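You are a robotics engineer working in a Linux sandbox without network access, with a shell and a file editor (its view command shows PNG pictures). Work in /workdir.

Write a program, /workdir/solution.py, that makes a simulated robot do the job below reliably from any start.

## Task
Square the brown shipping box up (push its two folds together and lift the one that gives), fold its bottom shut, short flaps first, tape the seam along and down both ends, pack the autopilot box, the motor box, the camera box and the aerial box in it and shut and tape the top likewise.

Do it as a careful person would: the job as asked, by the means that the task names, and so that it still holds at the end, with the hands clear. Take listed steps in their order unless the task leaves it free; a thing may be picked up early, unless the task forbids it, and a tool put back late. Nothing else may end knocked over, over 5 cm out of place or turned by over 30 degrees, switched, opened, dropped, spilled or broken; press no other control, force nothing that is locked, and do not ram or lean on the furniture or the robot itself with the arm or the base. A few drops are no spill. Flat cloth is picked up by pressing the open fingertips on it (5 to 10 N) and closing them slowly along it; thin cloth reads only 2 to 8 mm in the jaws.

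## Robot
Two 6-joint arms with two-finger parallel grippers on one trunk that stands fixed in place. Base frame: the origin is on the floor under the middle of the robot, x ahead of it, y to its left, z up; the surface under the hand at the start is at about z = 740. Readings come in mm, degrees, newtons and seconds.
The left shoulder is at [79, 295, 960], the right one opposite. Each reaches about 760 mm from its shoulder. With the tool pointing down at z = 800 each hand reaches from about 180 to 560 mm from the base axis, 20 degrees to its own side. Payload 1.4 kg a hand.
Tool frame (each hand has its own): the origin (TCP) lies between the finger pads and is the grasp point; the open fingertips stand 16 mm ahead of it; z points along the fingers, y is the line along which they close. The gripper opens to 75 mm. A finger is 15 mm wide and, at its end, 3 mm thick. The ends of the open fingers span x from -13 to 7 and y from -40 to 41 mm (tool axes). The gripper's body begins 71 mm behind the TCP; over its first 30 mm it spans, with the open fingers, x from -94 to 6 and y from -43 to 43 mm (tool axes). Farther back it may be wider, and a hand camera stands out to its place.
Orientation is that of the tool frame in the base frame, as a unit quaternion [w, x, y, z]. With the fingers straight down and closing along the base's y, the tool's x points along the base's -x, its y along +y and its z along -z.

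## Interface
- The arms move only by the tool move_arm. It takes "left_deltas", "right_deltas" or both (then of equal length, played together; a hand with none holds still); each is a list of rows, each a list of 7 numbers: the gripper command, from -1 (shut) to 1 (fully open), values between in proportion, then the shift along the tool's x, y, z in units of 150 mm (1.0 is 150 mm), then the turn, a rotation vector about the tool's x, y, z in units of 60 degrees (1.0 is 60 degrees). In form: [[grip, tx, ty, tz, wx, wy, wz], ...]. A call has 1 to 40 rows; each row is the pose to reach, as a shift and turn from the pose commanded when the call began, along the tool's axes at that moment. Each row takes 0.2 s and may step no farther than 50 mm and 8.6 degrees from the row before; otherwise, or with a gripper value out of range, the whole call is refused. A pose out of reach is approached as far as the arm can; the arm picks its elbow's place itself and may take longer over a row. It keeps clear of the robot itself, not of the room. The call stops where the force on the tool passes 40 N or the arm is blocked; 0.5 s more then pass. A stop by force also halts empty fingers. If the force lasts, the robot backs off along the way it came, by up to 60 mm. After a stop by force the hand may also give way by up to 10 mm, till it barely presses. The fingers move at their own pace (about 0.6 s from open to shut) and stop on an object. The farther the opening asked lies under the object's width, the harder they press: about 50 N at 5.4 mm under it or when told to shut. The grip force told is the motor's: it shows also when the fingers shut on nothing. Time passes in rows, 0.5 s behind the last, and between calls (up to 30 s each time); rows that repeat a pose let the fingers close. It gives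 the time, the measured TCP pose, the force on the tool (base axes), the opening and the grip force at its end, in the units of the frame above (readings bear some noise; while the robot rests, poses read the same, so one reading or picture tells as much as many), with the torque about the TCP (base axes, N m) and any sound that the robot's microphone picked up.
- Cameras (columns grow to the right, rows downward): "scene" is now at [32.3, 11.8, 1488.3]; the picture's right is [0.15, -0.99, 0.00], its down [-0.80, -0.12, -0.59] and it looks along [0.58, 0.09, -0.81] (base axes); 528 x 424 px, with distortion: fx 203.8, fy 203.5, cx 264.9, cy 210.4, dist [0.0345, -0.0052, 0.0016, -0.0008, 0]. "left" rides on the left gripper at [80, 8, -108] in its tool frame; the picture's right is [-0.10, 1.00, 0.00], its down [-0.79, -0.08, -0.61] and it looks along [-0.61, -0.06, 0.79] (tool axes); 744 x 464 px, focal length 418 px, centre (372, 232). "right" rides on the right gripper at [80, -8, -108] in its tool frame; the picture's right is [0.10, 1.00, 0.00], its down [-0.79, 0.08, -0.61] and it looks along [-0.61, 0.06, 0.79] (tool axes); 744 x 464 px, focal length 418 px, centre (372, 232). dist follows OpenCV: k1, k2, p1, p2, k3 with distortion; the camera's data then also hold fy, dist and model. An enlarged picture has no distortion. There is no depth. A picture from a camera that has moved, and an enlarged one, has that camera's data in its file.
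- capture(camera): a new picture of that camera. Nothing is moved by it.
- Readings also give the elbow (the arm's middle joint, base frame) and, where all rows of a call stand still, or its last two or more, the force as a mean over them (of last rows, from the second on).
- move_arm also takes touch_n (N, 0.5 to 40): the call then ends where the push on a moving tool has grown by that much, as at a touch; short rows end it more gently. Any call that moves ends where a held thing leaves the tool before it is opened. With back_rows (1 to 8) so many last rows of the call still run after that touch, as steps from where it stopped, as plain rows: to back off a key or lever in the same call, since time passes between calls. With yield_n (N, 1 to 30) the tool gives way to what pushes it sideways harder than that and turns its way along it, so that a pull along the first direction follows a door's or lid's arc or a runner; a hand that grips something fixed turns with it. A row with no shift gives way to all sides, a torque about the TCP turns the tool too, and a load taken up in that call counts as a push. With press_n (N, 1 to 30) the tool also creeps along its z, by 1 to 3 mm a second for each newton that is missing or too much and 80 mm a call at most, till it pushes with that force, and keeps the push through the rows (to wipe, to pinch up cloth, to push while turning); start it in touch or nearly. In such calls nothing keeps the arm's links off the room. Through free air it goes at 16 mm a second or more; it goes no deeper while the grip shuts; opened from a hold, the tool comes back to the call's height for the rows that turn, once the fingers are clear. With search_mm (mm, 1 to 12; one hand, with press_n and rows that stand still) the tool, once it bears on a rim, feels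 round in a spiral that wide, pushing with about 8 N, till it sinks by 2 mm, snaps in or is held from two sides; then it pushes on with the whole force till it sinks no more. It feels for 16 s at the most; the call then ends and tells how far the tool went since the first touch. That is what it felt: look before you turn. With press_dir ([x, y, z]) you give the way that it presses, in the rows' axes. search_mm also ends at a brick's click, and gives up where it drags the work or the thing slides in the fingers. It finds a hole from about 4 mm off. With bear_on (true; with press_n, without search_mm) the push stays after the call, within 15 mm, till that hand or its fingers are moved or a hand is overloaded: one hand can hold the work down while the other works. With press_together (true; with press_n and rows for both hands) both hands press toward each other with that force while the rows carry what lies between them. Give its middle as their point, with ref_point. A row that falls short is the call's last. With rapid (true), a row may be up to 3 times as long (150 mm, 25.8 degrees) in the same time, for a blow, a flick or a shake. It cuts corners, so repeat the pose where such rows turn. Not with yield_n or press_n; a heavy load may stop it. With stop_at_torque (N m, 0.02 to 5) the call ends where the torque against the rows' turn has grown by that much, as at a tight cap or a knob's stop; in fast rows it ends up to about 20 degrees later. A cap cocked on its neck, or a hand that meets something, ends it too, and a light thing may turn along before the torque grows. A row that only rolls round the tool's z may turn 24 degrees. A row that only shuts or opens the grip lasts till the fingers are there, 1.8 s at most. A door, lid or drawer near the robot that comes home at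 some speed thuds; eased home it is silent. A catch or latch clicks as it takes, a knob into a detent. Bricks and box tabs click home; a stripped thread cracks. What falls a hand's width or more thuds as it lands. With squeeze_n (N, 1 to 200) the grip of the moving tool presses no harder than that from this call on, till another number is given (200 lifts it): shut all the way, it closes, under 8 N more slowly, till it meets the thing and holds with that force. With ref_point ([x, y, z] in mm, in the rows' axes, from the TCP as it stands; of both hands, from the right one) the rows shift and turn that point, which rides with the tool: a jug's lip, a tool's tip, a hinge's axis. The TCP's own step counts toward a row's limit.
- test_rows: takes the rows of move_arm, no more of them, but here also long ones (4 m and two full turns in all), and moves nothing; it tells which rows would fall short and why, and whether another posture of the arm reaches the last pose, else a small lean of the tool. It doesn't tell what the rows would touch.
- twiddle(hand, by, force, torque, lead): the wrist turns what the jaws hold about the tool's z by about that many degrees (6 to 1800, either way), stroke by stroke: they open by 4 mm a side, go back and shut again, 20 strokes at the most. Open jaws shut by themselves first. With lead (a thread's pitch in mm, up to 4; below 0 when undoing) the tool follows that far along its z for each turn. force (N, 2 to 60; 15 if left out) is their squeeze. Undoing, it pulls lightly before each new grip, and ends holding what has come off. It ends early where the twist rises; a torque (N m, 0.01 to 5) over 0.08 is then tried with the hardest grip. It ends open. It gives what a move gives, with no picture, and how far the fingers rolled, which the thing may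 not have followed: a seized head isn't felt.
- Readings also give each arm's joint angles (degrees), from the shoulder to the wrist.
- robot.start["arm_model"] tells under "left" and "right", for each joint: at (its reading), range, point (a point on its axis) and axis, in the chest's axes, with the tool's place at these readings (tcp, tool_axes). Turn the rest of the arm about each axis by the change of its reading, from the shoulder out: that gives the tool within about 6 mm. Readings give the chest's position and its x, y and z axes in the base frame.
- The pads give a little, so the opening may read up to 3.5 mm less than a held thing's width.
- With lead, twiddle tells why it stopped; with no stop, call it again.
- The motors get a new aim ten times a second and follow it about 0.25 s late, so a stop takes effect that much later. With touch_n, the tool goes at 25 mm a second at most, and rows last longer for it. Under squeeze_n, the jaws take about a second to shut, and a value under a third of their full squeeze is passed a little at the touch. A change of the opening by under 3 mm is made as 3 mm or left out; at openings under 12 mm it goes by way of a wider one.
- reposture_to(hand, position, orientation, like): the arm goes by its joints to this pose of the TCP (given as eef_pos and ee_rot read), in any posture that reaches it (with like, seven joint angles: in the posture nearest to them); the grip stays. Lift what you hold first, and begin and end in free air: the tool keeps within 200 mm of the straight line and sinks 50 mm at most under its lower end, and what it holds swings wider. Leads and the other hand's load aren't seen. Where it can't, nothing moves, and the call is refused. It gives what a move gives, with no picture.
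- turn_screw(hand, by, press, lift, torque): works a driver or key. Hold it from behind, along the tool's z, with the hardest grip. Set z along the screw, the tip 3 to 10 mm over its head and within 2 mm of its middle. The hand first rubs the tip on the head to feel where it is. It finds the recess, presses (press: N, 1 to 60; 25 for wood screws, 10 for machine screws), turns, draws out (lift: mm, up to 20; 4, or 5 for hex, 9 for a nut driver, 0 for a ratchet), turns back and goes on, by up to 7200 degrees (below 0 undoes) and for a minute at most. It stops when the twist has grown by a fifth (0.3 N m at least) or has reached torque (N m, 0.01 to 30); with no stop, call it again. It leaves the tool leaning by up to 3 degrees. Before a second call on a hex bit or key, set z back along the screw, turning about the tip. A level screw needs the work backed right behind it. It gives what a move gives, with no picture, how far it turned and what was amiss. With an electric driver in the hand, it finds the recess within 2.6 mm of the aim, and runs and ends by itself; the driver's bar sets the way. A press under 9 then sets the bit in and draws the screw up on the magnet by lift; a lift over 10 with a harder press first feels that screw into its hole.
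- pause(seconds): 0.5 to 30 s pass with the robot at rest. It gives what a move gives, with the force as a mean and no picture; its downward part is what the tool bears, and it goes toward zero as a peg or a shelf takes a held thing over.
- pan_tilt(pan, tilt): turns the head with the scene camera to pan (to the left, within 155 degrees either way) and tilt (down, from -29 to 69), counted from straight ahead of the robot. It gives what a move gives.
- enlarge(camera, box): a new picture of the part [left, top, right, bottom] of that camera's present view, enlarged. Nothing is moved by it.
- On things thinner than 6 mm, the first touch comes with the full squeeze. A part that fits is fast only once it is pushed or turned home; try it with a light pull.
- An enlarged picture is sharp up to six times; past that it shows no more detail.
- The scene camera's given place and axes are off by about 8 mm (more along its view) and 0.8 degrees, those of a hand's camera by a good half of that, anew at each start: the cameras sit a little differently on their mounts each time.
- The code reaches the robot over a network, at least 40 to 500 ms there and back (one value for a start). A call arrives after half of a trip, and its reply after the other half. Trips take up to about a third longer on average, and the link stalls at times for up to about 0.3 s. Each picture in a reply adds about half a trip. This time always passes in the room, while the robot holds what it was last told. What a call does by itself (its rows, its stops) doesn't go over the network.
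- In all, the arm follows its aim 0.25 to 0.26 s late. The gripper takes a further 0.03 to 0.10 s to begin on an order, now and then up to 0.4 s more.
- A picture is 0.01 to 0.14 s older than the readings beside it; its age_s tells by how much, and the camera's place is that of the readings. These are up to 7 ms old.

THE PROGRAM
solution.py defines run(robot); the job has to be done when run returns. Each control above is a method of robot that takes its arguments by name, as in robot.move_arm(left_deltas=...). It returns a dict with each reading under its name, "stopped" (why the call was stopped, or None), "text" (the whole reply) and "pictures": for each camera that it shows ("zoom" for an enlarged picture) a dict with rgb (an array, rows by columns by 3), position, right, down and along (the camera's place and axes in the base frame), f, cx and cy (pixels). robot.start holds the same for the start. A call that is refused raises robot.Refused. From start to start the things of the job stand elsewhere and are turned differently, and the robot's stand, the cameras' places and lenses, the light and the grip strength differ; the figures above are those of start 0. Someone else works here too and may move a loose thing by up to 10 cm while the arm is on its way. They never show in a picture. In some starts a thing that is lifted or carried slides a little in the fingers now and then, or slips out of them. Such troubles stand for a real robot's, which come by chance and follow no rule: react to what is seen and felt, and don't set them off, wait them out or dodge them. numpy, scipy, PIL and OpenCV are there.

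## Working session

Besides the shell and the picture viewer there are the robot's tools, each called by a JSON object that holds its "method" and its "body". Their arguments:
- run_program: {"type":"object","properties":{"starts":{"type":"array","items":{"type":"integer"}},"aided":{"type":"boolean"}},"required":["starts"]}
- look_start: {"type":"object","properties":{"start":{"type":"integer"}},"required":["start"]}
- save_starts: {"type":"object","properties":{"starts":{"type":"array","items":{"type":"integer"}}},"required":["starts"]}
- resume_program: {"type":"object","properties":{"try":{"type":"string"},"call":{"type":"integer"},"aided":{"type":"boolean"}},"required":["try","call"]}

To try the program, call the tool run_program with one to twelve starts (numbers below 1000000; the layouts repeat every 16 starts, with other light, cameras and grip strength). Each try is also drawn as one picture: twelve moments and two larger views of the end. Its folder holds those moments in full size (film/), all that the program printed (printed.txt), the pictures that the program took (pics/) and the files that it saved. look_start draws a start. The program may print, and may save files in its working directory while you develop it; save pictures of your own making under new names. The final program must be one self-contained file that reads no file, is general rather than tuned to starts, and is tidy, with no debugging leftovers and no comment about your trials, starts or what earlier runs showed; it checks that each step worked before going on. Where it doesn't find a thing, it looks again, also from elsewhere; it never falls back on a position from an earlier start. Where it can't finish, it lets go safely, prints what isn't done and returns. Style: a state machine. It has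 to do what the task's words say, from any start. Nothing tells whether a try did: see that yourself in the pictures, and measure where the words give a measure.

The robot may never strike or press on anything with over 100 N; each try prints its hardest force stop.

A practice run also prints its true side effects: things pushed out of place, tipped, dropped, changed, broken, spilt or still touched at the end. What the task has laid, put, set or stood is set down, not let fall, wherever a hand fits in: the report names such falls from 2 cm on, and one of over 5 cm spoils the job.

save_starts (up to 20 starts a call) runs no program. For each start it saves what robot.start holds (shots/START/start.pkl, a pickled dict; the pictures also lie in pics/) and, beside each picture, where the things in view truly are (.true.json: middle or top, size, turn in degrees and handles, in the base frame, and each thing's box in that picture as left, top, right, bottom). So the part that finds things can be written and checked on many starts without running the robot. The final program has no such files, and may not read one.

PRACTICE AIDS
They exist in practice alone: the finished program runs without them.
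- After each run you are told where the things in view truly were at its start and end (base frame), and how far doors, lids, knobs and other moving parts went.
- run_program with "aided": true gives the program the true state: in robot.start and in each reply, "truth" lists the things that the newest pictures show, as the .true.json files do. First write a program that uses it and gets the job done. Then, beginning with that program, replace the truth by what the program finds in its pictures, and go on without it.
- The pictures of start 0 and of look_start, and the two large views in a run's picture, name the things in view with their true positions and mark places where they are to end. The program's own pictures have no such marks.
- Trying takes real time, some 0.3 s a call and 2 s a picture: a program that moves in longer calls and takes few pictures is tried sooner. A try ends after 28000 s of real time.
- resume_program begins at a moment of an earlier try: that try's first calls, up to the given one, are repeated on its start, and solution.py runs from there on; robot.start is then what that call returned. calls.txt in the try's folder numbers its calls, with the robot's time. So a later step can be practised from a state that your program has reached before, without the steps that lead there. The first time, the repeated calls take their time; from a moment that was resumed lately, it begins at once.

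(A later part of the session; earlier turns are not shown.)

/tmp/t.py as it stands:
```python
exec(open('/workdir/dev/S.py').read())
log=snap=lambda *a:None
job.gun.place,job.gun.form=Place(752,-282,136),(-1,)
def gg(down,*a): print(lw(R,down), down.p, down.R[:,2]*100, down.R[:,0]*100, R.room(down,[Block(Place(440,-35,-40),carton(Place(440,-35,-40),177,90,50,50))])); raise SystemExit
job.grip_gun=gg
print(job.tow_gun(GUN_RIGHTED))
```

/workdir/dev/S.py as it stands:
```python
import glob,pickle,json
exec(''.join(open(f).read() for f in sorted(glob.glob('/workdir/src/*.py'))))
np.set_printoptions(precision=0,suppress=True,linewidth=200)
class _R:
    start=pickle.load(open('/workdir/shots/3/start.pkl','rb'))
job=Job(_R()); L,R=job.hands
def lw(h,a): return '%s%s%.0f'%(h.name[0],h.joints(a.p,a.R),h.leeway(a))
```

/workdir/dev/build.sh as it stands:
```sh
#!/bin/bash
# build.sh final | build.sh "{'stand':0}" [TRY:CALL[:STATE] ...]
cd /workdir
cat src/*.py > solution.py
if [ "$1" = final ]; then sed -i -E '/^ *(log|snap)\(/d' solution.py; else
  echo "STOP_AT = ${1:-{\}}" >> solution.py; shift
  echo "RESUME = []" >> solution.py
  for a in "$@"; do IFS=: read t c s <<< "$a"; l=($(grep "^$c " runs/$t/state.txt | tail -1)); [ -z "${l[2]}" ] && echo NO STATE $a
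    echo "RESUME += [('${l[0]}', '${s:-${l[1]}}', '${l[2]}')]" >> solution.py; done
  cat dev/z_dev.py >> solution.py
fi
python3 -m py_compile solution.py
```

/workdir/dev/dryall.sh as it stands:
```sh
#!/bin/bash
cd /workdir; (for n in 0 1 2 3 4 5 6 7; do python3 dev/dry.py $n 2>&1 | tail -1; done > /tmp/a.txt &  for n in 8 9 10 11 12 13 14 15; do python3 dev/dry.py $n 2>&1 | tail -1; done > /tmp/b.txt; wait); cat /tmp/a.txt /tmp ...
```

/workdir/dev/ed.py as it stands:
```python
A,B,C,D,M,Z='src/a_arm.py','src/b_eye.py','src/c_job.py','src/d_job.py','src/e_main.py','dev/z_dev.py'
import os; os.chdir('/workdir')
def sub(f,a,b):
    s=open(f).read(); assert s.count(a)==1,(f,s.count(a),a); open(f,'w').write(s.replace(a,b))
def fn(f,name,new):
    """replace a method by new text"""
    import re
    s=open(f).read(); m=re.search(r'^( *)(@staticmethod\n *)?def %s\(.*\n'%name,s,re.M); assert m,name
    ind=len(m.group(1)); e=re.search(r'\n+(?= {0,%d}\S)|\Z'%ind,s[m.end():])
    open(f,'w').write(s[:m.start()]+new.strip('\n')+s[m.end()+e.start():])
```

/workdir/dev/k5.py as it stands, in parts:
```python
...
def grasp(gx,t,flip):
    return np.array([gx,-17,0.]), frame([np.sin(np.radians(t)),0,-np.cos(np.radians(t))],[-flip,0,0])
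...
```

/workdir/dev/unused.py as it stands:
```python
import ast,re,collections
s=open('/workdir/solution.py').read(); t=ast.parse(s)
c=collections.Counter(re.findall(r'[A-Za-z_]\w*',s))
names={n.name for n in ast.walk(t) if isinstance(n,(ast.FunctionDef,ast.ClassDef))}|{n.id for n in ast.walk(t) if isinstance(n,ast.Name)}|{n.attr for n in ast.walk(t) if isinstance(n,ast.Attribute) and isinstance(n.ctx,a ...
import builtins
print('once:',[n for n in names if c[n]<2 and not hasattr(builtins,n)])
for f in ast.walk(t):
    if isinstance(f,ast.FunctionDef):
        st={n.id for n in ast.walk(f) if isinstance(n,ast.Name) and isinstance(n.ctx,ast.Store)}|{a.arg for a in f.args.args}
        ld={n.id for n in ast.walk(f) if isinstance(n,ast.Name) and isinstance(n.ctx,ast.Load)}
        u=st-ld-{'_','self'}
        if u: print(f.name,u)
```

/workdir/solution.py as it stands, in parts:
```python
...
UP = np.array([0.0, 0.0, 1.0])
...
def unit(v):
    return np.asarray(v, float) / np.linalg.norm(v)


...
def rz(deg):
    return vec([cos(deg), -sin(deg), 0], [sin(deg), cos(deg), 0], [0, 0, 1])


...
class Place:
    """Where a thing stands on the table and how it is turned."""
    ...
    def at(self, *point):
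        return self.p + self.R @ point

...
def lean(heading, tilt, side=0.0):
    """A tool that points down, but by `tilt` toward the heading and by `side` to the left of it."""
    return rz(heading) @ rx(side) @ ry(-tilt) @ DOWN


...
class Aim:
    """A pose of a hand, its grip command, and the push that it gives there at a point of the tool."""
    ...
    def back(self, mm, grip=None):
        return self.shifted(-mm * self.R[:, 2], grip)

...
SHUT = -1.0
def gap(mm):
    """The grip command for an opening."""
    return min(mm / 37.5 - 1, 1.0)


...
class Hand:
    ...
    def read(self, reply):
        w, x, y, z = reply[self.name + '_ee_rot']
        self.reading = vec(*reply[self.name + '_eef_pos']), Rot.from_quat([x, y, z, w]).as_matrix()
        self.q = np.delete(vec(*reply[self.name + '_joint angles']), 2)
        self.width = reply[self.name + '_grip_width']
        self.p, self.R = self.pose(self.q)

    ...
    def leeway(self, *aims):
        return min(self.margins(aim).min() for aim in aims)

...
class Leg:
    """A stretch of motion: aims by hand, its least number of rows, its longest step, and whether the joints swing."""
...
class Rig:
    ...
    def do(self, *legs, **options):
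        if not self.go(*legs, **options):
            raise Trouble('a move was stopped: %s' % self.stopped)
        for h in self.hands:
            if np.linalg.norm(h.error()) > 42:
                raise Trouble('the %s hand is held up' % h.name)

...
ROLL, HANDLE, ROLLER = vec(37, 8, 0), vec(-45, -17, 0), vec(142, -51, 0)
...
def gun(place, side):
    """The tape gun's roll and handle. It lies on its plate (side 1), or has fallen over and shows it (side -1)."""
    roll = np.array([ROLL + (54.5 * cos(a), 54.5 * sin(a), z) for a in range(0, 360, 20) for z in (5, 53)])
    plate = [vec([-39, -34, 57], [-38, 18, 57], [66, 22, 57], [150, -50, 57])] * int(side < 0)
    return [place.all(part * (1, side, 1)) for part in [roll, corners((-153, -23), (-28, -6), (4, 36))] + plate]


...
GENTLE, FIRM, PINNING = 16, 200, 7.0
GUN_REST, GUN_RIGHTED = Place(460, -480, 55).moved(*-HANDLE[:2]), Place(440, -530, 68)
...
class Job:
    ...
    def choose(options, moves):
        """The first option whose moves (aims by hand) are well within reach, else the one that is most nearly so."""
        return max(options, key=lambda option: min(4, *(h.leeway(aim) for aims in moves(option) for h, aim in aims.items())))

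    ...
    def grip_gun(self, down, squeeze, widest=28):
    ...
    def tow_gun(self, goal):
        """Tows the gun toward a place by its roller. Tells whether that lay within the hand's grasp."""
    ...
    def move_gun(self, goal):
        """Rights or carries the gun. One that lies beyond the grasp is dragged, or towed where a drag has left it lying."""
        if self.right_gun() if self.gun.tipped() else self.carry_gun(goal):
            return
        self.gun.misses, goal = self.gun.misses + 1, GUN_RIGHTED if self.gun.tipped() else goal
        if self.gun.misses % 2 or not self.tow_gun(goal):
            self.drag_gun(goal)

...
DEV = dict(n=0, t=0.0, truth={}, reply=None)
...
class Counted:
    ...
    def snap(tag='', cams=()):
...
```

```bash
cd /workdir; grep "^==\|^!!\|see.*ok" runs/121_start563/log.txt | cut -c1-110; dev/build.sh "{}" && timeout 200 dev/dryall.sh | tail -20 | cut -c1-160; dev/build.sh final; python3 dev/unused.py; diff bak/solution_116.py solution.py; awk 'length>130' solution.py | cut -c1-60; awk '{ if (length>m) m=length } END {print m}' bak/solution_116.py
```

```text
 see #238 shipping ok [0.88, 0.88] (440 -41 -40) [177 91 42 42] back_b=53 front_b=53 front_t=3 leftW=87 left_b
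== swivel #247 t767
 see #249 shipping ok [0.92] (430 8 -54) [177 91 42 42] err(3 -1 -1) back_b=52 front_b=43 leftW=87 left_b=91 r
== swivel #257 t787
 see #259 shipping ok [0.91] (454 -59 -35) [177 91 42 42] err(4 0 0) back_b=52 front_b=43 front_t=3 leftW=88 l
== long_flaps #259 t791
== hold #259 t791
 see #261 shipping ok [0.91] (455 -59 -35) [177 91 42 42] err(4 0 0) back_b=52 front_b=43 front_t=3 leftW=88 l
 see #271 shipping ok [0.93] (453 -57 -36) [177 90 90 90] back_b=90 front_b=90 front_t=4 leftW=87 left_b=91 ri
== stop before tape #271 t807
== end #271 t807
0 cpu10 t837 c4 d2 p7 finish 
1 cpu9 t845 c5 d3 p5 finish 
2 cpu10 t826 c5 d2 p5 finish 
3 cpu10 t815 c4 d2 p6 finish 
4 cpu9 t770 c3 d2 p5 finish 
5 cpu10 t803 c3 d2 p6 finish 
6 cpu10 t828 c5 d2 p5 finish 
7 cpu10 t825 c4 d2 p6 finish 
8 cpu8 t774 c2 d2 p6 finish 
9 cpu9 t831 c5 d2 p5 finish 
10 cpu10 t809 c4 d3 p5 finish 
11 cpu10 t827 c5 d2 p5 finish 
12 cpu9 t750 c2 d2 p5 finish 
13 cpu11 t835 c4 d2 p7 finish 
14 cpu10 t834 c4 d2 p6 finish 
15 cpu10 t816 c4 d2 p6 finish 
once: []
1587c1587
<         """Brings the box to where both hands can work along its seam."""
---
>         """Brings the box to where both hands can work along its seam. By a folded flap, which gives, it follows less well."""
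1591c1591,1592
<         if self.find_box((0, 0) + unsure).near(self.taping[self.end], 16, 6):
---
>         place, goal, folded = self.find_box((0, 0) + unsure), self.taping[self.end], self.box.form[2] > 30
>         if place.near(goal, *(24, 8) if folded else (16, 6)):
1593c1594
<         self.slide(self.taping[self.end])
---
>         self.slide(place.toward(goal, 1.5) if folded and place.near(goal, 50, 18) else goal)
1689c1690
<     def grip_gun(self, down, squeeze):
---
>     def grip_gun(self, down, squeeze, widest=28):
1692d1692
<         self.gun.doubt = self.gun.forms
1698c1698
<         if not 16 < h.width < 28:
---
>         if not 16 < h.width < widest:
1782a1783,1799
>     def tow_gun(self, goal):
>         """Tows the gun toward a place by its roller. Tells whether that lay within the hand's grasp."""
>         h, place, side = self.right, self.gun.place, self.gun.form[0]
>         way = unit(goal.p - place.p) * min(np.linalg.norm(goal.p - place.p), 160)
> 
>         def pinch(turn, tilt, roll, share, grip):
>             return Aim(place.at(*ROLLER * (1, side, 1) + UP * 44) + way * share, lean(place.yaw + 180 - 29 * side + turn, tilt) @ rz(roll), grip)
> 
>         jaws = self.choose(product((0, -20, 20, -40, 40), range(0, 50, 8), (180, 0)), lambda jaws: [{h: pinch(*jaws, s, SHUT)} for s in (0, 1)])
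>         pinch = partial(pinch, *jaws)
>         if h.leeway(pinch(0, SHUT), pinch(1, SHUT)) < 0:
>             return False
>         self.grip_gun(pinch(0, gap(60)), GENTLE, 45)
>         self.rig.do(Leg({h: pinch(1, SHUT)}, step=15), Leg({h: pinch(1, SHUT)}, rows=2))
>         self.rig.do(Leg({h: Aim(grip=gap(60))}, rows=3), {h: pinch(1, gap(60)).back(60)}, squeeze_n=FIRM)
>         return True
> 
1784,1787c1801,1805
<         if self.gun.tipped():
<             if not self.right_gun():
<                 self.drag_gun(GUN_RIGHTED)
<         elif not self.carry_gun(goal):
---
>         """Rights or carries the gun. One that lies beyond the grasp is dragged, or towed where a drag has left it lying."""
>         if self.right_gun() if self.gun.tipped() else self.carry_gun(goal):
>             return
>         self.gun.misses, goal = self.gun.misses + 1, GUN_RIGHTED if self.gun.tipped() else goal
>         if self.gun.misses % 2 or not self.tow_gun(goal):
1790a1809
>         """Whether the gun lies near a place, and has not fallen over."""
1791a1811
>         self.gun.doubt = self.gun.forms
        fits = [self.fit(votes, shape, (s.x, s.y, s.yaw, *fo
        unknown = [Block(Place(0, 0, 0), [corners((x, 900), 
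                  or not (self.packing_grasp(item, item.plac
            rig.do(pinch(42, SHUT, press=6), Leg(pinch(42, S
            rig.do(*(Leg({h: lowered(angle, 22 * sin(angle))
        rig.do(Leg({h: lowered(0, 0)}, rows=2), Leg({h: Aim(
            return Aim(place.at(*ROLLER * (1, side, 1) + UP 
        jaws = self.choose(product((0, -20, 20, -40, 40), ra
        goals = [Place(*(home.p - rz(out) @ (k, 0, 0))[:2], 
        return {self.left: self.pin.shifted(0, push=self.box
        return self.press_roller(stretch, along, self.eased(
        elif not (self.shift(item, keep_off, True) or self.m
            middle = place.at(u - 8 * np.sign(u) * (1 - shar
         'tape its bottom': ('bottom', TAPING), 'pack the sm
137
```

```bash
cd /workdir; python3 - <<'EOF'
exec(open('/workdir/dev/ed.py').read())
fn(D,'tow_gun','''    def tow_gun(self, goal):
        """Tows the gun toward a place by its roller. Tells whether that lay within the hand's grasp."""
        h, place, side = self.right, self.gun.place, self.gun.form[0]
        roller, heading = place.at(*ROLLER * (1, side, 1) + UP * 44), place.yaw + 180 - 29 * side
        way = unit(goal.p - place.p) * min(np.linalg.norm(goal.p - place.p), 160)

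        def pinch(turn, tilt, roll, share, grip=SHUT):
            return Aim(roller + way * share, lean(heading + turn, tilt) @ rz(roll), grip)

        options = product((0, -20, 20, -40, 40), range(0, 50, 8), (180, 0))
        pinch = partial(pinch, *self.choose(options, lambda jaws: [{h: pinch(*jaws, share)} for share in (0, 1)]))
        if h.leeway(pinch(0), pinch(1)) < 0:
            return False
        self.grip_gun(pinch(0, gap(60)), GENTLE, widest=45)
        self.rig.do(Leg({h: pinch(1)}, step=15), Leg({h: pinch(1)}, rows=2))
        self.rig.do(Leg({h: Aim(grip=gap(60))}, rows=3), {h: pinch(1, gap(60)).back(60)}, squeeze_n=FIRM)
        return True
''')
EOF
python3 /tmp/t.py; cat > /tmp/t2.py <<'EOF'
exec(open('/workdir/dev/S.py').read())
log=snap=lambda *a:None
job.gun.place,job.gun.form=Place(752,-282,136),(-1,)
job.grip_gun=lambda down,s,widest=28: print('grip',down.p,widest)
job.rig.do=lambda *l,**k: print([ (getattr(x,'aims',x)[R].p, getattr(x,'aims',x)[R].grip) for x in l],k)
job.drag_gun=lambda g: print('drag',g.p)
for _ in range(3): job.move_gun(GUN_REST)
EOF
python3 /tmp/t2.py; dev/build.sh final && python3 dev/unused.py && cp solution.py bak/solution_122.py && cp -r src bak/src_1205 && grep -c "log(\|snap(\|DEV\|truth" solution.py
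```

```text
drag [ 440. -530.  740.]
grip [ 614. -220.  784.] 45
[(array([ 489., -320.,  784.]), -1.0), (array([ 489., -320.,  784.]), -1.0)] {}
[(None, 0.6000000000000001), (array([ 466., -313.,  839.]), 0.6000000000000001)] {'squeeze_n': 200}
drag [ 440. -530.  740.]
once: []
1
Traceback (most recent call last):
  File "/tmp/t.py", line 6, in <module>
    print(job.tow_gun(GUN_RIGHTED))
          ~~~~~~~~~~~^^^^^^^^^^^^^
  File "<string>", line 1811, in tow_gun
TypeError: gg() got an unexpected keyword argument 'widest'
```

```bash
cd /workdir; grep -n "log(\|snap(\|DEV\|truth" solution.py
```

```text
594:    logs = np.log(cv2.GaussianBlur(np.asarray(rgb, np.float32), (0, 0), 0.8) + 6)
```

{"method": "run_program", "body": {"starts": [600,601,602,603,604,605,606,607,608,609,610,611]}}

```text
start 600: the program ran to its end; ended at 984 s after 648 calls; force stops 0; side effects: none; picture: runs/122_start600/film.png
truly, at the start (base frame, mm): brown shipping box middle [432.0, -5.0, 742.0], turned -74.0 degrees; autopilot box middle [319.0, 205.0, 755.0], turned -103.0 degrees; brown shipping box inside top [389.0, -17.0, 818.0], turned -74.0 degrees; motor box middle [700.0, 182.0, 760.0], turned 86.0 degrees; camera box middle [434.0, 303.0, 757.0], turned -150.0 degrees; aerial box middle [536.0, 271.0, 755.0], turned 127.0 degrees; brown shipping box left bottom flap middle [341.0, 6.0, 748.0], turned to 0.0 degrees (shut 90.0, open 0.0); brown shipping box front bottom flap middle [346.0, -28.0, 742.0], turned to 0.0 degrees (shut 90.0, open 0.0); brown shipping box left wall middle [423.0, 29.0, 748.0], turned to 2.0 degrees (shut 90.0, open 0.0); brown shipping box back bottom flap middle [387.0, -173.0, 751.0], turned to 0.0 degrees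 (shut 90.0, open 0.0); brown shipping box back wall middle [472.0, -149.0, 751.0], turned to 178.0 degrees (shut 90.0, open 0.0); brown shipping box left top flap middle [504.0, 52.0, 748.0], turned to 0.0 degrees (shut 90.0, open 0.0); brown shipping box front top flap middle [518.0, 19.0, 742.0], turned to 0.0 degrees (shut 90.0, open 0.0); brown shipping box back top flap middle [558.0, -125.0, 751.0], turned to 0.0 degrees (shut 90.0, open 0.0)
truly, at the end (base frame, mm): brown shipping box middle [510.0, -53.0, 792.0], turned -38.0 degrees; aerial box middle [530.0, -115.0, 762.0], turned 147.0 degrees
truly, parts that move: brown shipping box left bottom flap turns from 90 (shut) to 0 (open) degrees: 0 at the start, -0.4 to 152.4 on the way, 89.7 at the end; brown shipping box front bottom flap turns from 90 (shut) to 0 (open) degrees: 0 at the start, -0.1 to 90.3 on the way, 90 at the end; brown shipping box left wall turns from 90 (shut) to 0 (open) degrees: 2 at the start, 2 to 135 on the way, 90.3 at the end; brown shipping box back bottom flap turns from 90 (shut) to 0 (open) degrees: 0 at the start, -0.2 to 90.3 on the way, 90 at the end; brown shipping box back wall turns from 90 (shut) to 0 (open) degrees: 178 at the start, 45 to 178 on the way, 89.7 at the end; brown shipping box left top flap turns from 90 (shut) to 0 (open) degrees: 0 at the start, -1.5 to 143.6 on the way, 90 at the end; brown shipping box front top flap turns from 90 (shut) to 0 (open) degrees: 0 at the start, -6.9 to 90.3 on the way, 90.3 at the end; brown shipping box back top flap turns from 90 (shut) to 0 (open) degrees: 0 at the start, -9 to 90.3 on the way, 90.1 at the end

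start 601: the program ran to its end; ended at 1057 s after 683 calls; force stops 0; side effects: none; picture: runs/122_start601/film.png
truly, at the start (base frame, mm): brown shipping box middle [439.0, -217.0, 742.0], turned -60.0 degrees; autopilot box middle [618.0, 56.0, 755.0], turned 27.0 degrees; brown shipping box inside top [400.0, -239.0, 818.0], turned -60.0 degrees; motor box middle [471.0, -26.0, 760.0], turned -90.0 degrees; camera box middle [331.0, 7.0, 757.0], turned -120.0 degrees; aerial box middle [367.0, 169.0, 755.0], turned 8.0 degrees; brown shipping box left bottom flap middle [348.0, -229.0, 748.0], turned to 0.0 degrees (shut 90.0, open 0.0); brown shipping box front bottom flap middle [362.0, -261.0, 742.0], turned to 0.0 degrees (shut 90.0, open 0.0); brown shipping box left wall middle [422.0, -187.0, 748.0], turned to 2.0 degrees (shut 90.0, open 0.0); brown shipping box left top flap middle [495.0, -144.0, 748.0], turned to 0.0 degrees (shut 90.0, open 0.0); brown shipping box front top flap middle [516.0, -173.0, 742.0], turned to 0.0 degrees (shut 90.0, open 0.0); brown shipping box back bottom flap middle [437.0, -391.0, 751.0], turned to 0.0 degrees (shut 90.0, open 0.0); brown shipping box back wall middle [514.0, -347.0, 751.0], turned to 178.0 degrees (shut 90.0, open 0.0); brown shipping box back top flap middle [591.0, -303.0, 751.0], turned to 0.0 degrees (shut 90.0, open 0.0)
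truly, at the end (base frame, mm): brown shipping box middle [505.0, -52.0, 792.0], turned -37.0 degrees; aerial box middle [535.0, -114.0, 762.0], turned -31.0 degrees
truly, parts that move: brown shipping box left bottom flap turns from 90 (shut) to 0 (open) degrees: 0 at the start, -1.8 to 151.9 on the way, 89.7 at the end; brown shipping box front bottom flap turns from 90 (shut) to 0 (open) degrees: 0 at the start, 0 to 90.3 on the way, 90 at the end; brown shipping box left wall turns from 90 (shut) to 0 (open) degrees: 2 at the start, 2 to 135 on the way, 90.4 at the end; brown shipping box left top flap turns from 90 (shut) to 0 (open) degrees: 0 at the start, -1.5 to 143.6 on the way, 90 at the end; brown shipping box front top flap turns from 90 (shut) to 0 (open) degrees: 0 at the start, -7.6 to 90.3 on the way, 90.3 at the end; brown shipping box back bottom flap turns from 90 (shut) to 0 (open) degrees: 0 at the start, -0.2 to 90.3 on the way, 90 at the end; brown shipping box back wall turns from 90 (shut) to 0 (open) degrees: 178 at the start, 45 to 178 on the way, 89.6 at the end; brown shipping box back top flap turns from 90 (shut) to 0 (open) degrees: 0 at the start, -9.6 to 90.3 on the way, 90 at the end
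clear: the motor box is no longer where it was

start 602: the program ran to its end; ended at 1214 s after 656 calls; force stops 0; side effects: none; picture: runs/122_start602/film.png
truly, at the start (base frame, mm): brown shipping box middle [344.0, -114.0, 742.0], turned -5.0 degrees; autopilot box middle [303.0, 138.0, 755.0], turned -157.0 degrees; brown shipping box inside top [340.0, -159.0, 818.0], turned -5.0 degrees; motor box middle [379.0, 233.0, 760.0], turned -9.0 degrees; camera box middle [422.0, 124.0, 757.0], turned -176.0 degrees; aerial box middle [539.0, 126.0, 755.0], turned 8.0 degrees; brown shipping box left top flap middle [317.0, -26.0, 748.0], turned to 0.0 degrees (shut 90.0, open 0.0); brown shipping box front top flap middle [352.0, -26.0, 742.0], turned to 0.0 degrees (shut 90.0, open 0.0); brown shipping box left wall middle [309.0, -111.0, 748.0], turned to 2.0 degrees (shut 90.0, open 0.0); brown shipping box left bottom flap middle [301.0, -196.0, 748.0], turned to 0.0 degrees (shut 90.0, open 0.0); brown shipping box front bottom flap middle [336.0, -203.0, 742.0], turned to 0.0 degrees (shut 90.0, open 0.0); brown shipping box back top flap middle [502.0, -40.0, 751.0], turned to 0.0 degrees (shut 90.0, open 0.0); brown shipping box back wall middle [493.0, -128.0, 751.0], turned to 178.0 degrees (shut 90.0, open 0.0); brown shipping box back bottom flap middle [485.0, -216.0, 751.0], turned to 0.0 degrees (shut 90.0, open 0.0); red tape gun middle [415.0, -470.0, 769.0], turned -10.0 degrees
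truly, at the end (base frame, mm): brown shipping box middle [506.0, -50.0, 792.0], turned -37.0 degrees; aerial box middle [532.0, -109.0, 762.0], turned 149.0 degrees; red tape gun middle [419.0, -473.0, 769.0], turned -9.0 degrees
truly, parts that move: brown shipping box left top flap turns from 90 (shut) to 0 (open) degrees: 0 at the start, -1.4 to 143.6 on the way, 90 at the end; brown shipping box front top flap turns from 90 (shut) to 0 (open) degrees: 0 at the start, -9 to 90.3 on the way, 90.3 at the end; brown shipping box left wall turns from 90 (shut) to 0 (open) degrees: 2 at the start, 2 to 135 on the way, 90.3 at the end; brown shipping box left bottom flap turns from 90 (shut) to 0 (open) degrees: 0 at the start, -0.9 to 152.2 on the way, 89.7 at the end; brown shipping box front bottom flap turns from 90 (shut) to 0 (open) degrees: 0 at the start, 0 to 90.3 on the way, 90 at the end; brown shipping box back top flap turns from 90 (shut) to 0 (open) degrees: 0 at the start, -10.8 to 90.3 on the way, 89.9 at the end; brown shipping box back wall turns from 90 (shut) to 0 (open) degrees: 178 at the start, 45 to 178 on the way, 89.7 at the end; brown shipping box back bottom flap turns from 90 (shut) to 0 (open) degrees: 0 at the start, -0.8 to 90.4 on the way, 90 at the end

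start 603: the program ran to its end; ended at 1593 s after 802 calls; force stops 0; side effects: none; picture: runs/122_start603/film.png
truly, at the start (base frame, mm): brown shipping box middle [420.0, -237.0, 742.0], turned -101.0 degrees; autopilot box middle [427.0, 19.0, 755.0], turned -172.0 degrees; brown shipping box inside top [377.0, -229.0, 818.0], turned -101.0 degrees; motor box middle [641.0, 4.0, 760.0], turned -121.0 degrees; camera box middle [499.0, 112.0, 757.0], turned 165.0 degrees; aerial box middle [611.0, 157.0, 755.0], turned -99.0 degrees; brown shipping box left bottom flap middle [343.0, -187.0, 748.0], turned to 0.0 degrees (shut 90.0, open 0.0); brown shipping box front bottom flap middle [333.0, -221.0, 742.0], turned to 0.0 degrees (shut 90.0, open 0.0); brown shipping box left wall middle [427.0, -203.0, 748.0], turned to 2.0 degrees (shut 90.0, open 0.0); brown shipping box back bottom flap middle [305.0, -368.0, 751.0], turned to 0.0 degrees (shut 90.0, open 0.0); brown shipping box back wall middle [392.0, -384.0, 751.0], turned to 178.0 degrees (shut 90.0, open 0.0); brown shipping box left top flap middle [510.0, -218.0, 748.0], turned to 0.0 degrees (shut 90.0, open 0.0); brown shipping box front top flap middle [508.0, -254.0, 742.0], turned to 0.0 degrees (shut 90.0, open 0.0); brown shipping box back top flap middle [480.0, -401.0, 751.0], turned to 0.0 degrees (shut 90.0, open 0.0)
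truly, at the end (base frame, mm): brown shipping box middle [493.0, -38.0, 792.0], turned -38.0 degrees; aerial box middle [517.0, -96.0, 762.0], turned 148.0 degrees
truly, parts that move: brown shipping box left bottom flap turns from 90 (shut) to 0 (open) degrees: 0 at the start, -1.2 to 153.6 on the way, 89.7 at the end; brown shipping box front bottom flap turns from 90 (shut) to 0 (open) degrees: 0 at the start, -0.9 to 90.3 on the way, 90 at the end; brown shipping box left wall turns from 90 (shut) to 0 (open) degrees: 2 at the start, 2 to 135 on the way, 90.3 at the end; brown shipping box back bottom flap turns from 90 (shut) to 0 (open) degrees: 0 at the start, -0.3 to 90.4 on the way, 90 at the end; brown shipping box back wall turns from 90 (shut) to 0 (open) degrees: 178 at the start, 45 to 178 on the way, 89.7 at the end; brown shipping box left top flap turns from 90 (shut) to 0 (open) degrees: 0 at the start, -1.5 to 143.5 on the way, 90 at the end; brown shipping box front top flap turns from 90 (shut) to 0 (open) degrees: 0 at the start, -8.3 to 90.3 on the way, 90.3 at the end; brown shipping box back top flap turns from 90 (shut) to 0 (open) degrees: 0 at the start, -10.8 to 90.3 on the way, 89.8 at the end
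clear: a move was stopped: stopped in row 3 (left hand): the held thing left the tool; the commanded pose is now the measured one
pack: the autopilot box is no longer where it was
pack: the autopilot box does not get to the floor
tape: the tape does not reach down the far wall

start 604: the program ran to its end; ended at 945 s after 621 calls; force stops 0; side effects: none; picture: runs/122_start604/film.png
truly, at the start (base frame, mm): brown shipping box middle [460.0, 27.0, 742.0], turned -80.0 degrees; autopilot box middle [297.0, 362.0, 755.0], turned 94.0 degrees; brown shipping box inside top [416.0, 19.0, 818.0], turned -80.0 degrees; motor box middle [429.0, 304.0, 760.0], turned -36.0 degrees; camera box middle [603.0, 285.0, 757.0], turned -61.0 degrees; aerial box middle [256.0, 121.0, 755.0], turned -14.0 degrees; brown shipping box left bottom flap middle [370.0, 47.0, 748.0], turned to 0.0 degrees (shut 90.0, open 0.0); brown shipping box front bottom flap middle [372.0, 12.0, 742.0], turned to 0.0 degrees (shut 90.0, open 0.0); brown shipping box back bottom flap middle [397.0, -136.0, 751.0], turned to 0.0 degrees (shut 90.0, open 0.0); brown shipping box left wall middle [454.0, 61.0, 748.0], turned to 2.0 degrees (shut 90.0, open 0.0); brown shipping box back wall middle [485.0, -121.0, 751.0], turned to 178.0 degrees (shut 90.0, open 0.0); brown shipping box left top flap middle [538.0, 75.0, 748.0], turned to 0.0 degrees (shut 90.0, open 0.0); brown shipping box front top flap middle [547.0, 41.0, 742.0], turned to 0.0 degrees (shut 90.0, open 0.0); brown shipping box back top flap middle [572.0, -107.0, 751.0], turned to 0.0 degrees (shut 90.0, open 0.0)
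truly, at the end (base frame, mm): brown shipping box middle [501.0, -54.0, 792.0], turned -37.0 degrees; aerial box middle [527.0, -112.0, 762.0], turned -31.0 degrees; red tape gun middle [445.0, -506.0, 769.0], turned 26.0 degrees
truly, parts that move: brown shipping box left bottom flap turns from 90 (shut) to 0 (open) degrees: 0 at the start, -0.3 to 151.4 on the way, 89.7 at the end; brown shipping box front bottom flap turns from 90 (shut) to 0 (open) degrees: 0 at the start, -0.5 to 90.3 on the way, 90 at the end; brown shipping box back bottom flap turns from 90 (shut) to 0 (open) degrees: 0 at the start, 0 to 90.4 on the way, 90 at the end; brown shipping box left wall turns from 90 (shut) to 0 (open) degrees: 2 at the start, 2 to 135 on the way, 90.5 at the end; brown shipping box back wall turns from 90 (shut) to 0 (open) degrees: 178 at the start, 45 to 178 on the way, 89.5 at the end; brown shipping box left top flap turns from 90 (shut) to 0 (open) degrees: 0 at the start, -1.2 to 143.5 on the way, 90 at the end; brown shipping box front top flap turns from 90 (shut) to 0 (open) degrees: 0 at the start, -8.2 to 90.3 on the way, 90.3 at the end; brown shipping box back top flap turns from 90 (shut) to 0 (open) degrees: 0 at the start, -9.9 to 90.3 on the way, 90 at the end

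start 605: the program ran to its end; ended at 1046 s after 691 calls; force stops 0; side effects: none; picture: runs/122_start605/film.png
truly, at the start (base frame, mm): autopilot box middle [555.0, 270.0, 755.0], turned -180.0 degrees; brown shipping box inside top [505.0, -73.0, 818.0], turned -114.0 degrees; motor box middle [742.0, 173.0, 760.0], turned -57.0 degrees; camera box middle [522.0, 129.0, 757.0], turned -35.0 degrees; aerial box middle [414.0, 181.0, 755.0], turned -175.0 degrees; brown shipping box back bottom flap middle [403.0, -191.0, 751.0], turned to 0.0 degrees (shut 90.0, open 0.0); brown shipping box right bottom flap middle [393.0, -225.0, 744.0], turned to -0.0 degrees (shut 90.0, open 0.0); brown shipping box front bottom flap middle [465.0, -55.0, 742.0], turned to 0.0 degrees (shut 90.0, open 0.0); brown shipping box left bottom flap middle [483.0, -24.0, 748.0], turned to 0.0 degrees (shut 90.0, open 0.0); brown shipping box back wall middle [484.0, -228.0, 751.0], turned to 178.0 degrees (shut 90.0, open 0.0); brown shipping box left wall middle [560.0, -59.0, 748.0], turned to 2.0 degrees (shut 90.0, open 0.0); brown shipping box back top flap middle [565.0, -264.0, 751.0], turned to 0.0 degrees (shut 90.0, open 0.0); brown shipping box front top flap middle [627.0, -127.0, 742.0], turned to 0.0 degrees (shut 90.0, open 0.0); brown shipping box left top flap middle [638.0, -94.0, 748.0], turned to 0.0 degrees (shut 90.0, open 0.0)
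truly, at the end (base frame, mm): brown shipping box middle [504.0, -56.0, 792.0], turned -37.0 degrees; aerial box middle [528.0, -115.0, 762.0], turned 147.0 degrees
truly, parts that move: brown shipping box back bottom flap turns from 90 (shut) to 0 (open) degrees: 0 at the start, 0 to 90.3 on the way, 90 at the end; brown shipping box right bottom flap turns from 90 (shut) to 0 (open) degrees: -0 at the start, -0.6 to 150.5 on the way, 89.7 at the end; brown shipping box front bottom flap turns from 90 (shut) to 0 (open) degrees: 0 at the start, -0.1 to 90.3 on the way, 90 at the end; brown shipping box left bottom flap turns from 90 (shut) to 0 (open) degrees: 0 at the start, -1.3 to 150.2 on the way, 89.7 at the end; brown shipping box back wall turns from 90 (shut) to 0 (open) degrees: 178 at the start, 45 to 178 on the way, 89.7 at the end; brown shipping box left wall turns from 90 (shut) to 0 (open) degrees: 2 at the start, 2 to 135 on the way, 90.3 at the end; brown shipping box back top flap turns from 90 (shut) to 0 (open) degrees: 0 at the start, -9.8 to 90.3 on the way, 90 at the end; brown shipping box front top flap turns from 90 (shut) to 0 (open) degrees: 0 at the start, -7.8 to 90.3 on the way, 90.3 at the end

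start 606: the program ran to its end; ended at 1031 s after 668 calls; force stops 0; side effects: none; picture: runs/122_start606/film.png
truly, at the start (base frame, mm): autopilot box middle [379.0, 40.0, 755.0], turned -156.0 degrees; brown shipping box inside top [494.0, -239.0, 818.0], turned -109.0 degrees; motor box middle [500.0, 53.0, 760.0], turned 118.0 degrees; camera box middle [338.0, -90.0, 757.0], turned -161.0 degrees; aerial box middle [565.0, 204.0, 755.0], turned -149.0 degrees; brown shipping box back bottom flap middle [402.0, -365.0, 751.0], turned to 0.0 degrees (shut 90.0, open 0.0); brown shipping box front bottom flap middle [452.0, -224.0, 742.0], turned to 0.0 degrees (shut 90.0, open 0.0); brown shipping box left bottom flap middle [467.0, -192.0, 748.0], turned to 0.0 degrees (shut 90.0, open 0.0); brown shipping box back wall middle [486.0, -395.0, 751.0], turned to 178.0 degrees (shut 90.0, open 0.0); brown shipping box left wall middle [547.0, -220.0, 748.0], turned to 2.0 degrees (shut 90.0, open 0.0); brown shipping box back top flap middle [570.0, -424.0, 751.0], turned to 0.0 degrees (shut 90.0, open 0.0); brown shipping box front top flap middle [620.0, -283.0, 742.0], turned to 0.0 degrees (shut 90.0, open 0.0); brown shipping box left top flap middle [627.0, -249.0, 748.0], turned to 0.0 degrees (shut 90.0, open 0.0)
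truly, at the end (base frame, mm): brown shipping box middle [504.0, -53.0, 792.0], turned -37.0 degrees; aerial box middle [526.0, -109.0, 762.0], turned 147.0 degrees
truly, parts that move: brown shipping box back bottom flap turns from 90 (shut) to 0 (open) degrees: 0 at the start, 0 to 90.3 on the way, 90 at the end; brown shipping box front bottom flap turns from 90 (shut) to 0 (open) degrees: 0 at the start, -0.9 to 90.3 on the way, 90 at the end; brown shipping box left bottom flap turns from 90 (shut) to 0 (open) degrees: 0 at the start, -0.4 to 153 on the way, 89.7 at the end; brown shipping box back wall turns from 90 (shut) to 0 (open) degrees: 178 at the start, 45 to 178 on the way, 89.6 at the end; brown shipping box left wall turns from 90 (shut) to 0 (open) degrees: 2 at the start, 2 to 135 on the way, 90.4 at the end; brown shipping box back top flap turns from 90 (shut) to 0 (open) degrees: 0 at the start, -9.8 to 90.3 on the way, 90 at the end; brown shipping box front top flap turns from 90 (shut) to 0 (open) degrees: 0 at the start, -7.1 to 90.3 on the way, 90.3 at the end; brown shipping box left top flap turns from 90 (shut) to 0 (open) degrees: 0 at the start, -1.5 to 143.6 on the way, 90 at the end
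pack: a move was stopped: stopped in row 3 (left hand): the held thing left the tool; the commanded pose is now the measured one

start 607: the program ran to its end; ended at 1130 s after 743 calls; force stops 0; side effects: none; picture: runs/122_start607/film.png
truly, at the start (base frame, mm): autopilot box middle [482.0, 142.0, 755.0], turned -44.0 degrees; brown shipping box inside top [479.0, -101.0, 818.0], turned -96.0 degrees; motor box middle [442.0, 344.0, 760.0], turned -57.0 degrees; camera box middle [638.0, 44.0, 757.0], turned 52.0 degrees; aerial box middle [656.0, 183.0, 755.0], turned 163.0 degrees; brown shipping box front bottom flap middle [435.0, -97.0, 742.0], turned to 0.0 degrees (shut 90.0, open 0.0); brown shipping box left bottom flap middle [442.0, -62.0, 748.0], turned to 0.0 degrees (shut 90.0, open 0.0); brown shipping box back bottom flap middle [420.0, -246.0, 751.0], turned to 0.0 degrees (shut 90.0, open 0.0); brown shipping box right bottom flap middle [421.0, -281.0, 744.0], turned to -0.0 degrees (shut 90.0, open 0.0); brown shipping box left wall middle [527.0, -71.0, 748.0], turned to 2.0 degrees (shut 90.0, open 0.0); brown shipping box back wall middle [509.0, -255.0, 751.0], turned to 178.0 degrees (shut 90.0, open 0.0); brown shipping box left top flap middle [611.0, -79.0, 748.0], turned to 0.0 degrees (shut 90.0, open 0.0); brown shipping box front top flap middle [612.0, -114.0, 742.0], turned to 0.0 degrees (shut 90.0, open 0.0); brown shipping box back top flap middle [597.0, -263.0, 751.0], turned to 0.0 degrees (shut 90.0, open 0.0)
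truly, at the end (base frame, mm): brown shipping box middle [508.0, -53.0, 792.0], turned -36.0 degrees; aerial box middle [530.0, -110.0, 762.0], turned 149.0 degrees
truly, parts that move: brown shipping box front bottom flap turns from 90 (shut) to 0 (open) degrees: 0 at the start, -0.1 to 90.3 on the way, 90 at the end; brown shipping box left bottom flap turns from 90 (shut) to 0 (open) degrees: 0 at the start, -1.1 to 149.6 on the way, 89.7 at the end; brown shipping box back bottom flap turns from 90 (shut) to 0 (open) degrees: 0 at the start, -0.2 to 90.4 on the way, 90 at the end; brown shipping box right bottom flap turns from 90 (shut) to 0 (open) degrees: -0 at the start, -0.3 to 155.4 on the way, 89.7 at the end; brown shipping box left wall turns from 90 (shut) to 0 (open) degrees: 2 at the start, 2 to 135 on the way, 90.3 at the end; brown shipping box back wall turns from 90 (shut) to 0 (open) degrees: 178 at the start, 45 to 178 on the way, 89.7 at the end; brown shipping box left top flap turns from 90 (shut) to 0 (open) degrees: 0 at the start, -1.5 to 143.6 on the way, 90 at the end; brown shipping box front top flap turns from 90 (shut) to 0 (open) degrees: 0 at the start, -7.3 to 90.3 on the way, 90.3 at the end
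clear: a move was stopped: stopped in row 3 (left hand): the held thing left the tool; the commanded pose is now the measured one

start 608: the program ran to its end; ended at 1138 s after 672 calls; force stops 0; side effects: none; picture: runs/122_start608/film.png
truly, at the start (base frame, mm): brown shipping box middle [480.0, -45.0, 742.0], turned -90.0 degrees; autopilot box middle [521.0, 154.0, 755.0], turned -159.0 degrees; brown shipping box inside top [435.0, -45.0, 818.0], turned -90.0 degrees; motor box middle [712.0, 251.0, 760.0], turned 121.0 degrees; camera box middle [673.0, 111.0, 757.0], turned 44.0 degrees; aerial box middle [602.0, 276.0, 755.0], turned -121.0 degrees; brown shipping box back bottom flap middle [391.0, -195.0, 751.0], turned to 0.0 degrees (shut 90.0, open 0.0); brown shipping box front bottom flap middle [391.0, -45.0, 742.0], turned to 0.0 degrees (shut 90.0, open 0.0); brown shipping box left bottom flap middle [395.0, -10.0, 748.0], turned to 0.0 degrees (shut 90.0, open 0.0); brown shipping box back wall middle [480.0, -195.0, 751.0], turned to 178.0 degrees (shut 90.0, open 0.0); brown shipping box left wall middle [480.0, -10.0, 748.0], turned to 2.0 degrees (shut 90.0, open 0.0); brown shipping box back top flap middle [569.0, -195.0, 751.0], turned to 0.0 degrees (shut 90.0, open 0.0); brown shipping box front top flap middle [569.0, -45.0, 742.0], turned to 0.0 degrees (shut 90.0, open 0.0); brown shipping box left top flap middle [565.0, -10.0, 748.0], turned to 0.0 degrees (shut 90.0, open 0.0)
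truly, at the end (base frame, mm): brown shipping box middle [507.0, -51.0, 792.0], turned -38.0 degrees; aerial box middle [532.0, -108.0, 762.0], turned 147.0 degrees
truly, parts that move: brown shipping box back bottom flap turns from 90 (shut) to 0 (open) degrees: 0 at the start, 0 to 90.3 on the way, 90 at the end; brown shipping box front bottom flap turns from 90 (shut) to 0 (open) degrees: 0 at the start, -0.8 to 90.3 on the way, 90 at the end; brown shipping box left bottom flap turns from 90 (shut) to 0 (open) degrees: 0 at the start, -0.5 to 152.2 on the way, 89.7 at the end; brown shipping box back wall turns from 90 (shut) to 0 (open) degrees: 178 at the start, 45 to 178 on the way, 89.8 at the end; brown shipping box left wall turns from 90 (shut) to 0 (open) degrees: 2 at the start, 2 to 135 on the way, 90.2 at the end; brown shipping box back top flap turns from 90 (shut) to 0 (open) degrees: 0 at the start, -10.5 to 90.3 on the way, 89.9 at the end; brown shipping box front top flap turns from 90 (shut) to 0 (open) degrees: 0 at the start, -8.8 to 90.3 on the way, 90.3 at the end; brown shipping box left top flap turns from 90 (shut) to 0 (open) degrees: 0 at the start, -1.5 to 142.9 on the way, 90 at the end
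pack: the camera box is no longer where it was

start 609: the program ran to its end; ended at 1443 s after 810 calls; force stops 0; side effects: none; picture: runs/122_start609/film.png
truly, at the start (base frame, mm): brown shipping box middle [378.0, -268.0, 742.0], turned -1.0 degrees; autopilot box middle [307.0, 15.0, 755.0], turned -75.0 degrees; brown shipping box inside top [377.0, -313.0, 818.0], turned -1.0 degrees; motor box middle [243.0, -93.0, 760.0], turned -96.0 degrees; camera box middle [407.0, 35.0, 757.0], turned 126.0 degrees; aerial box middle [556.0, 53.0, 755.0], turned -120.0 degrees; brown shipping box left bottom flap middle [341.0, -353.0, 748.0], turned to 0.0 degrees (shut 90.0, open 0.0); brown shipping box left wall middle [343.0, -268.0, 748.0], turned to 2.0 degrees (shut 90.0, open 0.0); brown shipping box front bottom flap middle [376.0, -357.0, 742.0], turned to 0.0 degrees (shut 90.0, open 0.0); brown shipping box left top flap middle [344.0, -183.0, 748.0], turned to 0.0 degrees (shut 90.0, open 0.0); brown shipping box front top flap middle [379.0, -179.0, 742.0], turned to 0.0 degrees (shut 90.0, open 0.0); brown shipping box back bottom flap middle [526.0, -359.0, 751.0], turned to 0.0 degrees (shut 90.0, open 0.0); brown shipping box back wall middle [528.0, -270.0, 751.0], turned to 178.0 degrees (shut 90.0, open 0.0); brown shipping box back top flap middle [529.0, -182.0, 751.0], turned to 0.0 degrees (shut 90.0, open 0.0); red tape gun middle [420.0, -653.0, 769.0], turned -20.0 degrees
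truly, at the end (base frame, mm): brown shipping box middle [506.0, -55.0, 792.0], turned -40.0 degrees; aerial box middle [528.0, -112.0, 762.0], turned 143.0 degrees
truly, parts that move: brown shipping box left bottom flap turns from 90 (shut) to 0 (open) degrees: 0 at the start, -1.5 to 154.3 on the way, 89.7 at the end; brown shipping box left wall turns from 90 (shut) to 0 (open) degrees: 2 at the start, 2 to 135 on the way, 90.3 at the end; brown shipping box front bottom flap turns from 90 (shut) to 0 (open) degrees: 0 at the start, -2.2 to 90.4 on the way, 90 at the end; brown shipping box left top flap turns from 90 (shut) to 0 (open) degrees: 0 at the start, -1.5 to 143.6 on the way, 90 at the end; brown shipping box front top flap turns from 90 (shut) to 0 (open) degrees: 0 at the start, -12.7 to 90.3 on the way, 90.3 at the end; brown shipping box back bottom flap turns from 90 (shut) to 0 (open) degrees: 0 at the start, -3 to 90.3 on the way, 90 at the end; brown shipping box back wall turns from 90 (shut) to 0 (open) degrees: 178 at the start, 45 to 178 on the way, 89.7 at the end; brown shipping box back top flap turns from 90 (shut) to 0 (open) degrees: 0 at the start, -11.3 to 90.3 on the way, 90 at the end
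clear: the camera box was missed
pack: the autopilot box does not get to the floor

start 610: the program ran to its end; ended at 1083 s after 685 calls; force stops 0; side effects: none; picture: runs/122_start610/film.png
truly, at the start (base frame, mm): brown shipping box middle [433.0, -257.0, 742.0], turned -90.0 degrees; autopilot box middle [479.0, 141.0, 755.0], turned -3.0 degrees; brown shipping box inside top [389.0, -258.0, 818.0], turned -90.0 degrees; motor box middle [324.0, 155.0, 760.0], turned 19.0 degrees; camera box middle [385.0, -77.0, 757.0], turned 33.0 degrees; aerial box middle [539.0, 46.0, 755.0], turned -146.0 degrees; brown shipping box left bottom flap middle [348.0, -223.0, 748.0], turned to 0.0 degrees (shut 90.0, open 0.0); brown shipping box front bottom flap middle [345.0, -258.0, 742.0], turned to 0.0 degrees (shut 90.0, open 0.0); brown shipping box left wall middle [433.0, -222.0, 748.0], turned to 2.0 degrees (shut 90.0, open 0.0); brown shipping box left top flap middle [518.0, -221.0, 748.0], turned to 0.0 degrees (shut 90.0, open 0.0); brown shipping box back bottom flap middle [346.0, -408.0, 751.0], turned to 0.0 degrees (shut 90.0, open 0.0); brown shipping box front top flap middle [522.0, -257.0, 742.0], turned to 0.0 degrees (shut 90.0, open 0.0); brown shipping box back wall middle [435.0, -407.0, 751.0], turned to 178.0 degrees (shut 90.0, open 0.0); brown shipping box back top flap middle [523.0, -406.0, 751.0], turned to 0.0 degrees (shut 90.0, open 0.0); leaflet middle [741.0, -241.0, 873.0], turned -94.0 degrees
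truly, at the end (base frame, mm): brown shipping box middle [519.0, -60.0, 792.0], turned -40.0 degrees; aerial box middle [542.0, -124.0, 762.0], turned 142.0 degrees
truly, parts that move: brown shipping box left bottom flap turns from 90 (shut) to 0 (open) degrees: 0 at the start, -0.5 to 155.7 on the way, 89.7 at the end; brown shipping box front bottom flap turns from 90 (shut) to 0 (open) degrees: 0 at the start, -1.1 to 90.4 on the way, 90 at the end; brown shipping box left wall turns from 90 (shut) to 0 (open) degrees: 2 at the start, 2 to 135 on the way, 90.3 at the end; brown shipping box left top flap turns from 90 (shut) to 0 (open) degrees: 0 at the start, -1.6 to 143.6 on the way, 90 at the end; brown shipping box back bottom flap turns from 90 (shut) to 0 (open) degrees: 0 at the start, 0 to 90.4 on the way, 90 at the end; brown shipping box front top flap turns from 90 (shut) to 0 (open) degrees: 0 at the start, -7.8 to 90.3 on the way, 90.3 at the end; brown shipping box back wall turns from 90 (shut) to 0 (open) degrees: 178 at the start, 45 to 178 on the way, 89.7 at the end; brown shipping box back top flap turns from 90 (shut) to 0 (open) degrees: 0 at the start, -9.9 to 90.3 on the way, 89.9 at the end
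clear: the motor box is no longer where it was

start 611: the program ran to its end; ended at 1077 s after 653 calls; force stops 0; side effects: none; picture: runs/122_start611/film.png
truly, at the start (base frame, mm): brown shipping box middle [433.0, -64.0, 742.0], turned -90.0 degrees; autopilot box middle [334.0, 151.0, 755.0], turned 113.0 degrees; brown shipping box inside top [389.0, -64.0, 818.0], turned -90.0 degrees; motor box middle [576.0, 230.0, 760.0], turned 79.0 degrees; camera box middle [478.0, 144.0, 757.0], turned 5.0 degrees; aerial box middle [615.0, 132.0, 755.0], turned -86.0 degrees; brown shipping box left bottom flap middle [348.0, -29.0, 748.0], turned to 0.0 degrees (shut 90.0, open 0.0); brown shipping box front bottom flap middle [344.0, -64.0, 742.0], turned to 0.0 degrees (shut 90.0, open 0.0); brown shipping box left wall middle [433.0, -29.0, 748.0], turned to 2.0 degrees (shut 90.0, open 0.0); brown shipping box back bottom flap middle [344.0, -214.0, 751.0], turned to 0.0 degrees (shut 90.0, open 0.0); brown shipping box left top flap middle [518.0, -29.0, 748.0], turned to 0.0 degrees (shut 90.0, open 0.0); brown shipping box back wall middle [433.0, -214.0, 751.0], turned to 178.0 degrees (shut 90.0, open 0.0); brown shipping box front top flap middle [522.0, -64.0, 742.0], turned to 0.0 degrees (shut 90.0, open 0.0); brown shipping box back top flap middle [522.0, -214.0, 751.0], turned to 0.0 degrees (shut 90.0, open 0.0)
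truly, at the end (base frame, mm): brown shipping box middle [507.0, -51.0, 792.0], turned -37.0 degrees; aerial box middle [529.0, -108.0, 762.0], turned 149.0 degrees
truly, parts that move: brown shipping box left bottom flap turns from 90 (shut) to 0 (open) degrees: 0 at the start, 0 to 151.4 on the way, 89.7 at the end; brown shipping box front bottom flap turns from 90 (shut) to 0 (open) degrees: 0 at the start, -0.7 to 90.3 on the way, 90 at the end; brown shipping box left wall turns from 90 (shut) to 0 (open) degrees: 2 at the start, 2 to 135 on the way, 90.3 at the end; brown shipping box back bottom flap turns from 90 (shut) to 0 (open) degrees: 0 at the start, 0 to 90.4 on the way, 90 at the end; brown shipping box left top flap turns from 90 (shut) to 0 (open) degrees: 0 at the start, -1.5 to 143.6 on the way, 90 at the end; brown shipping box back wall turns from 90 (shut) to 0 (open) degrees: 178 at the start, 45 to 178 on the way, 89.7 at the end; brown shipping box front top flap turns from 90 (shut) to 0 (open) degrees: 0 at the start, -7.7 to 90.3 on the way, 90.3 at the end; brown shipping box back top flap turns from 90 (shut) to 0 (open) degrees: 0 at the start, -10.8 to 90.3 on the way, 90 at the end
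```

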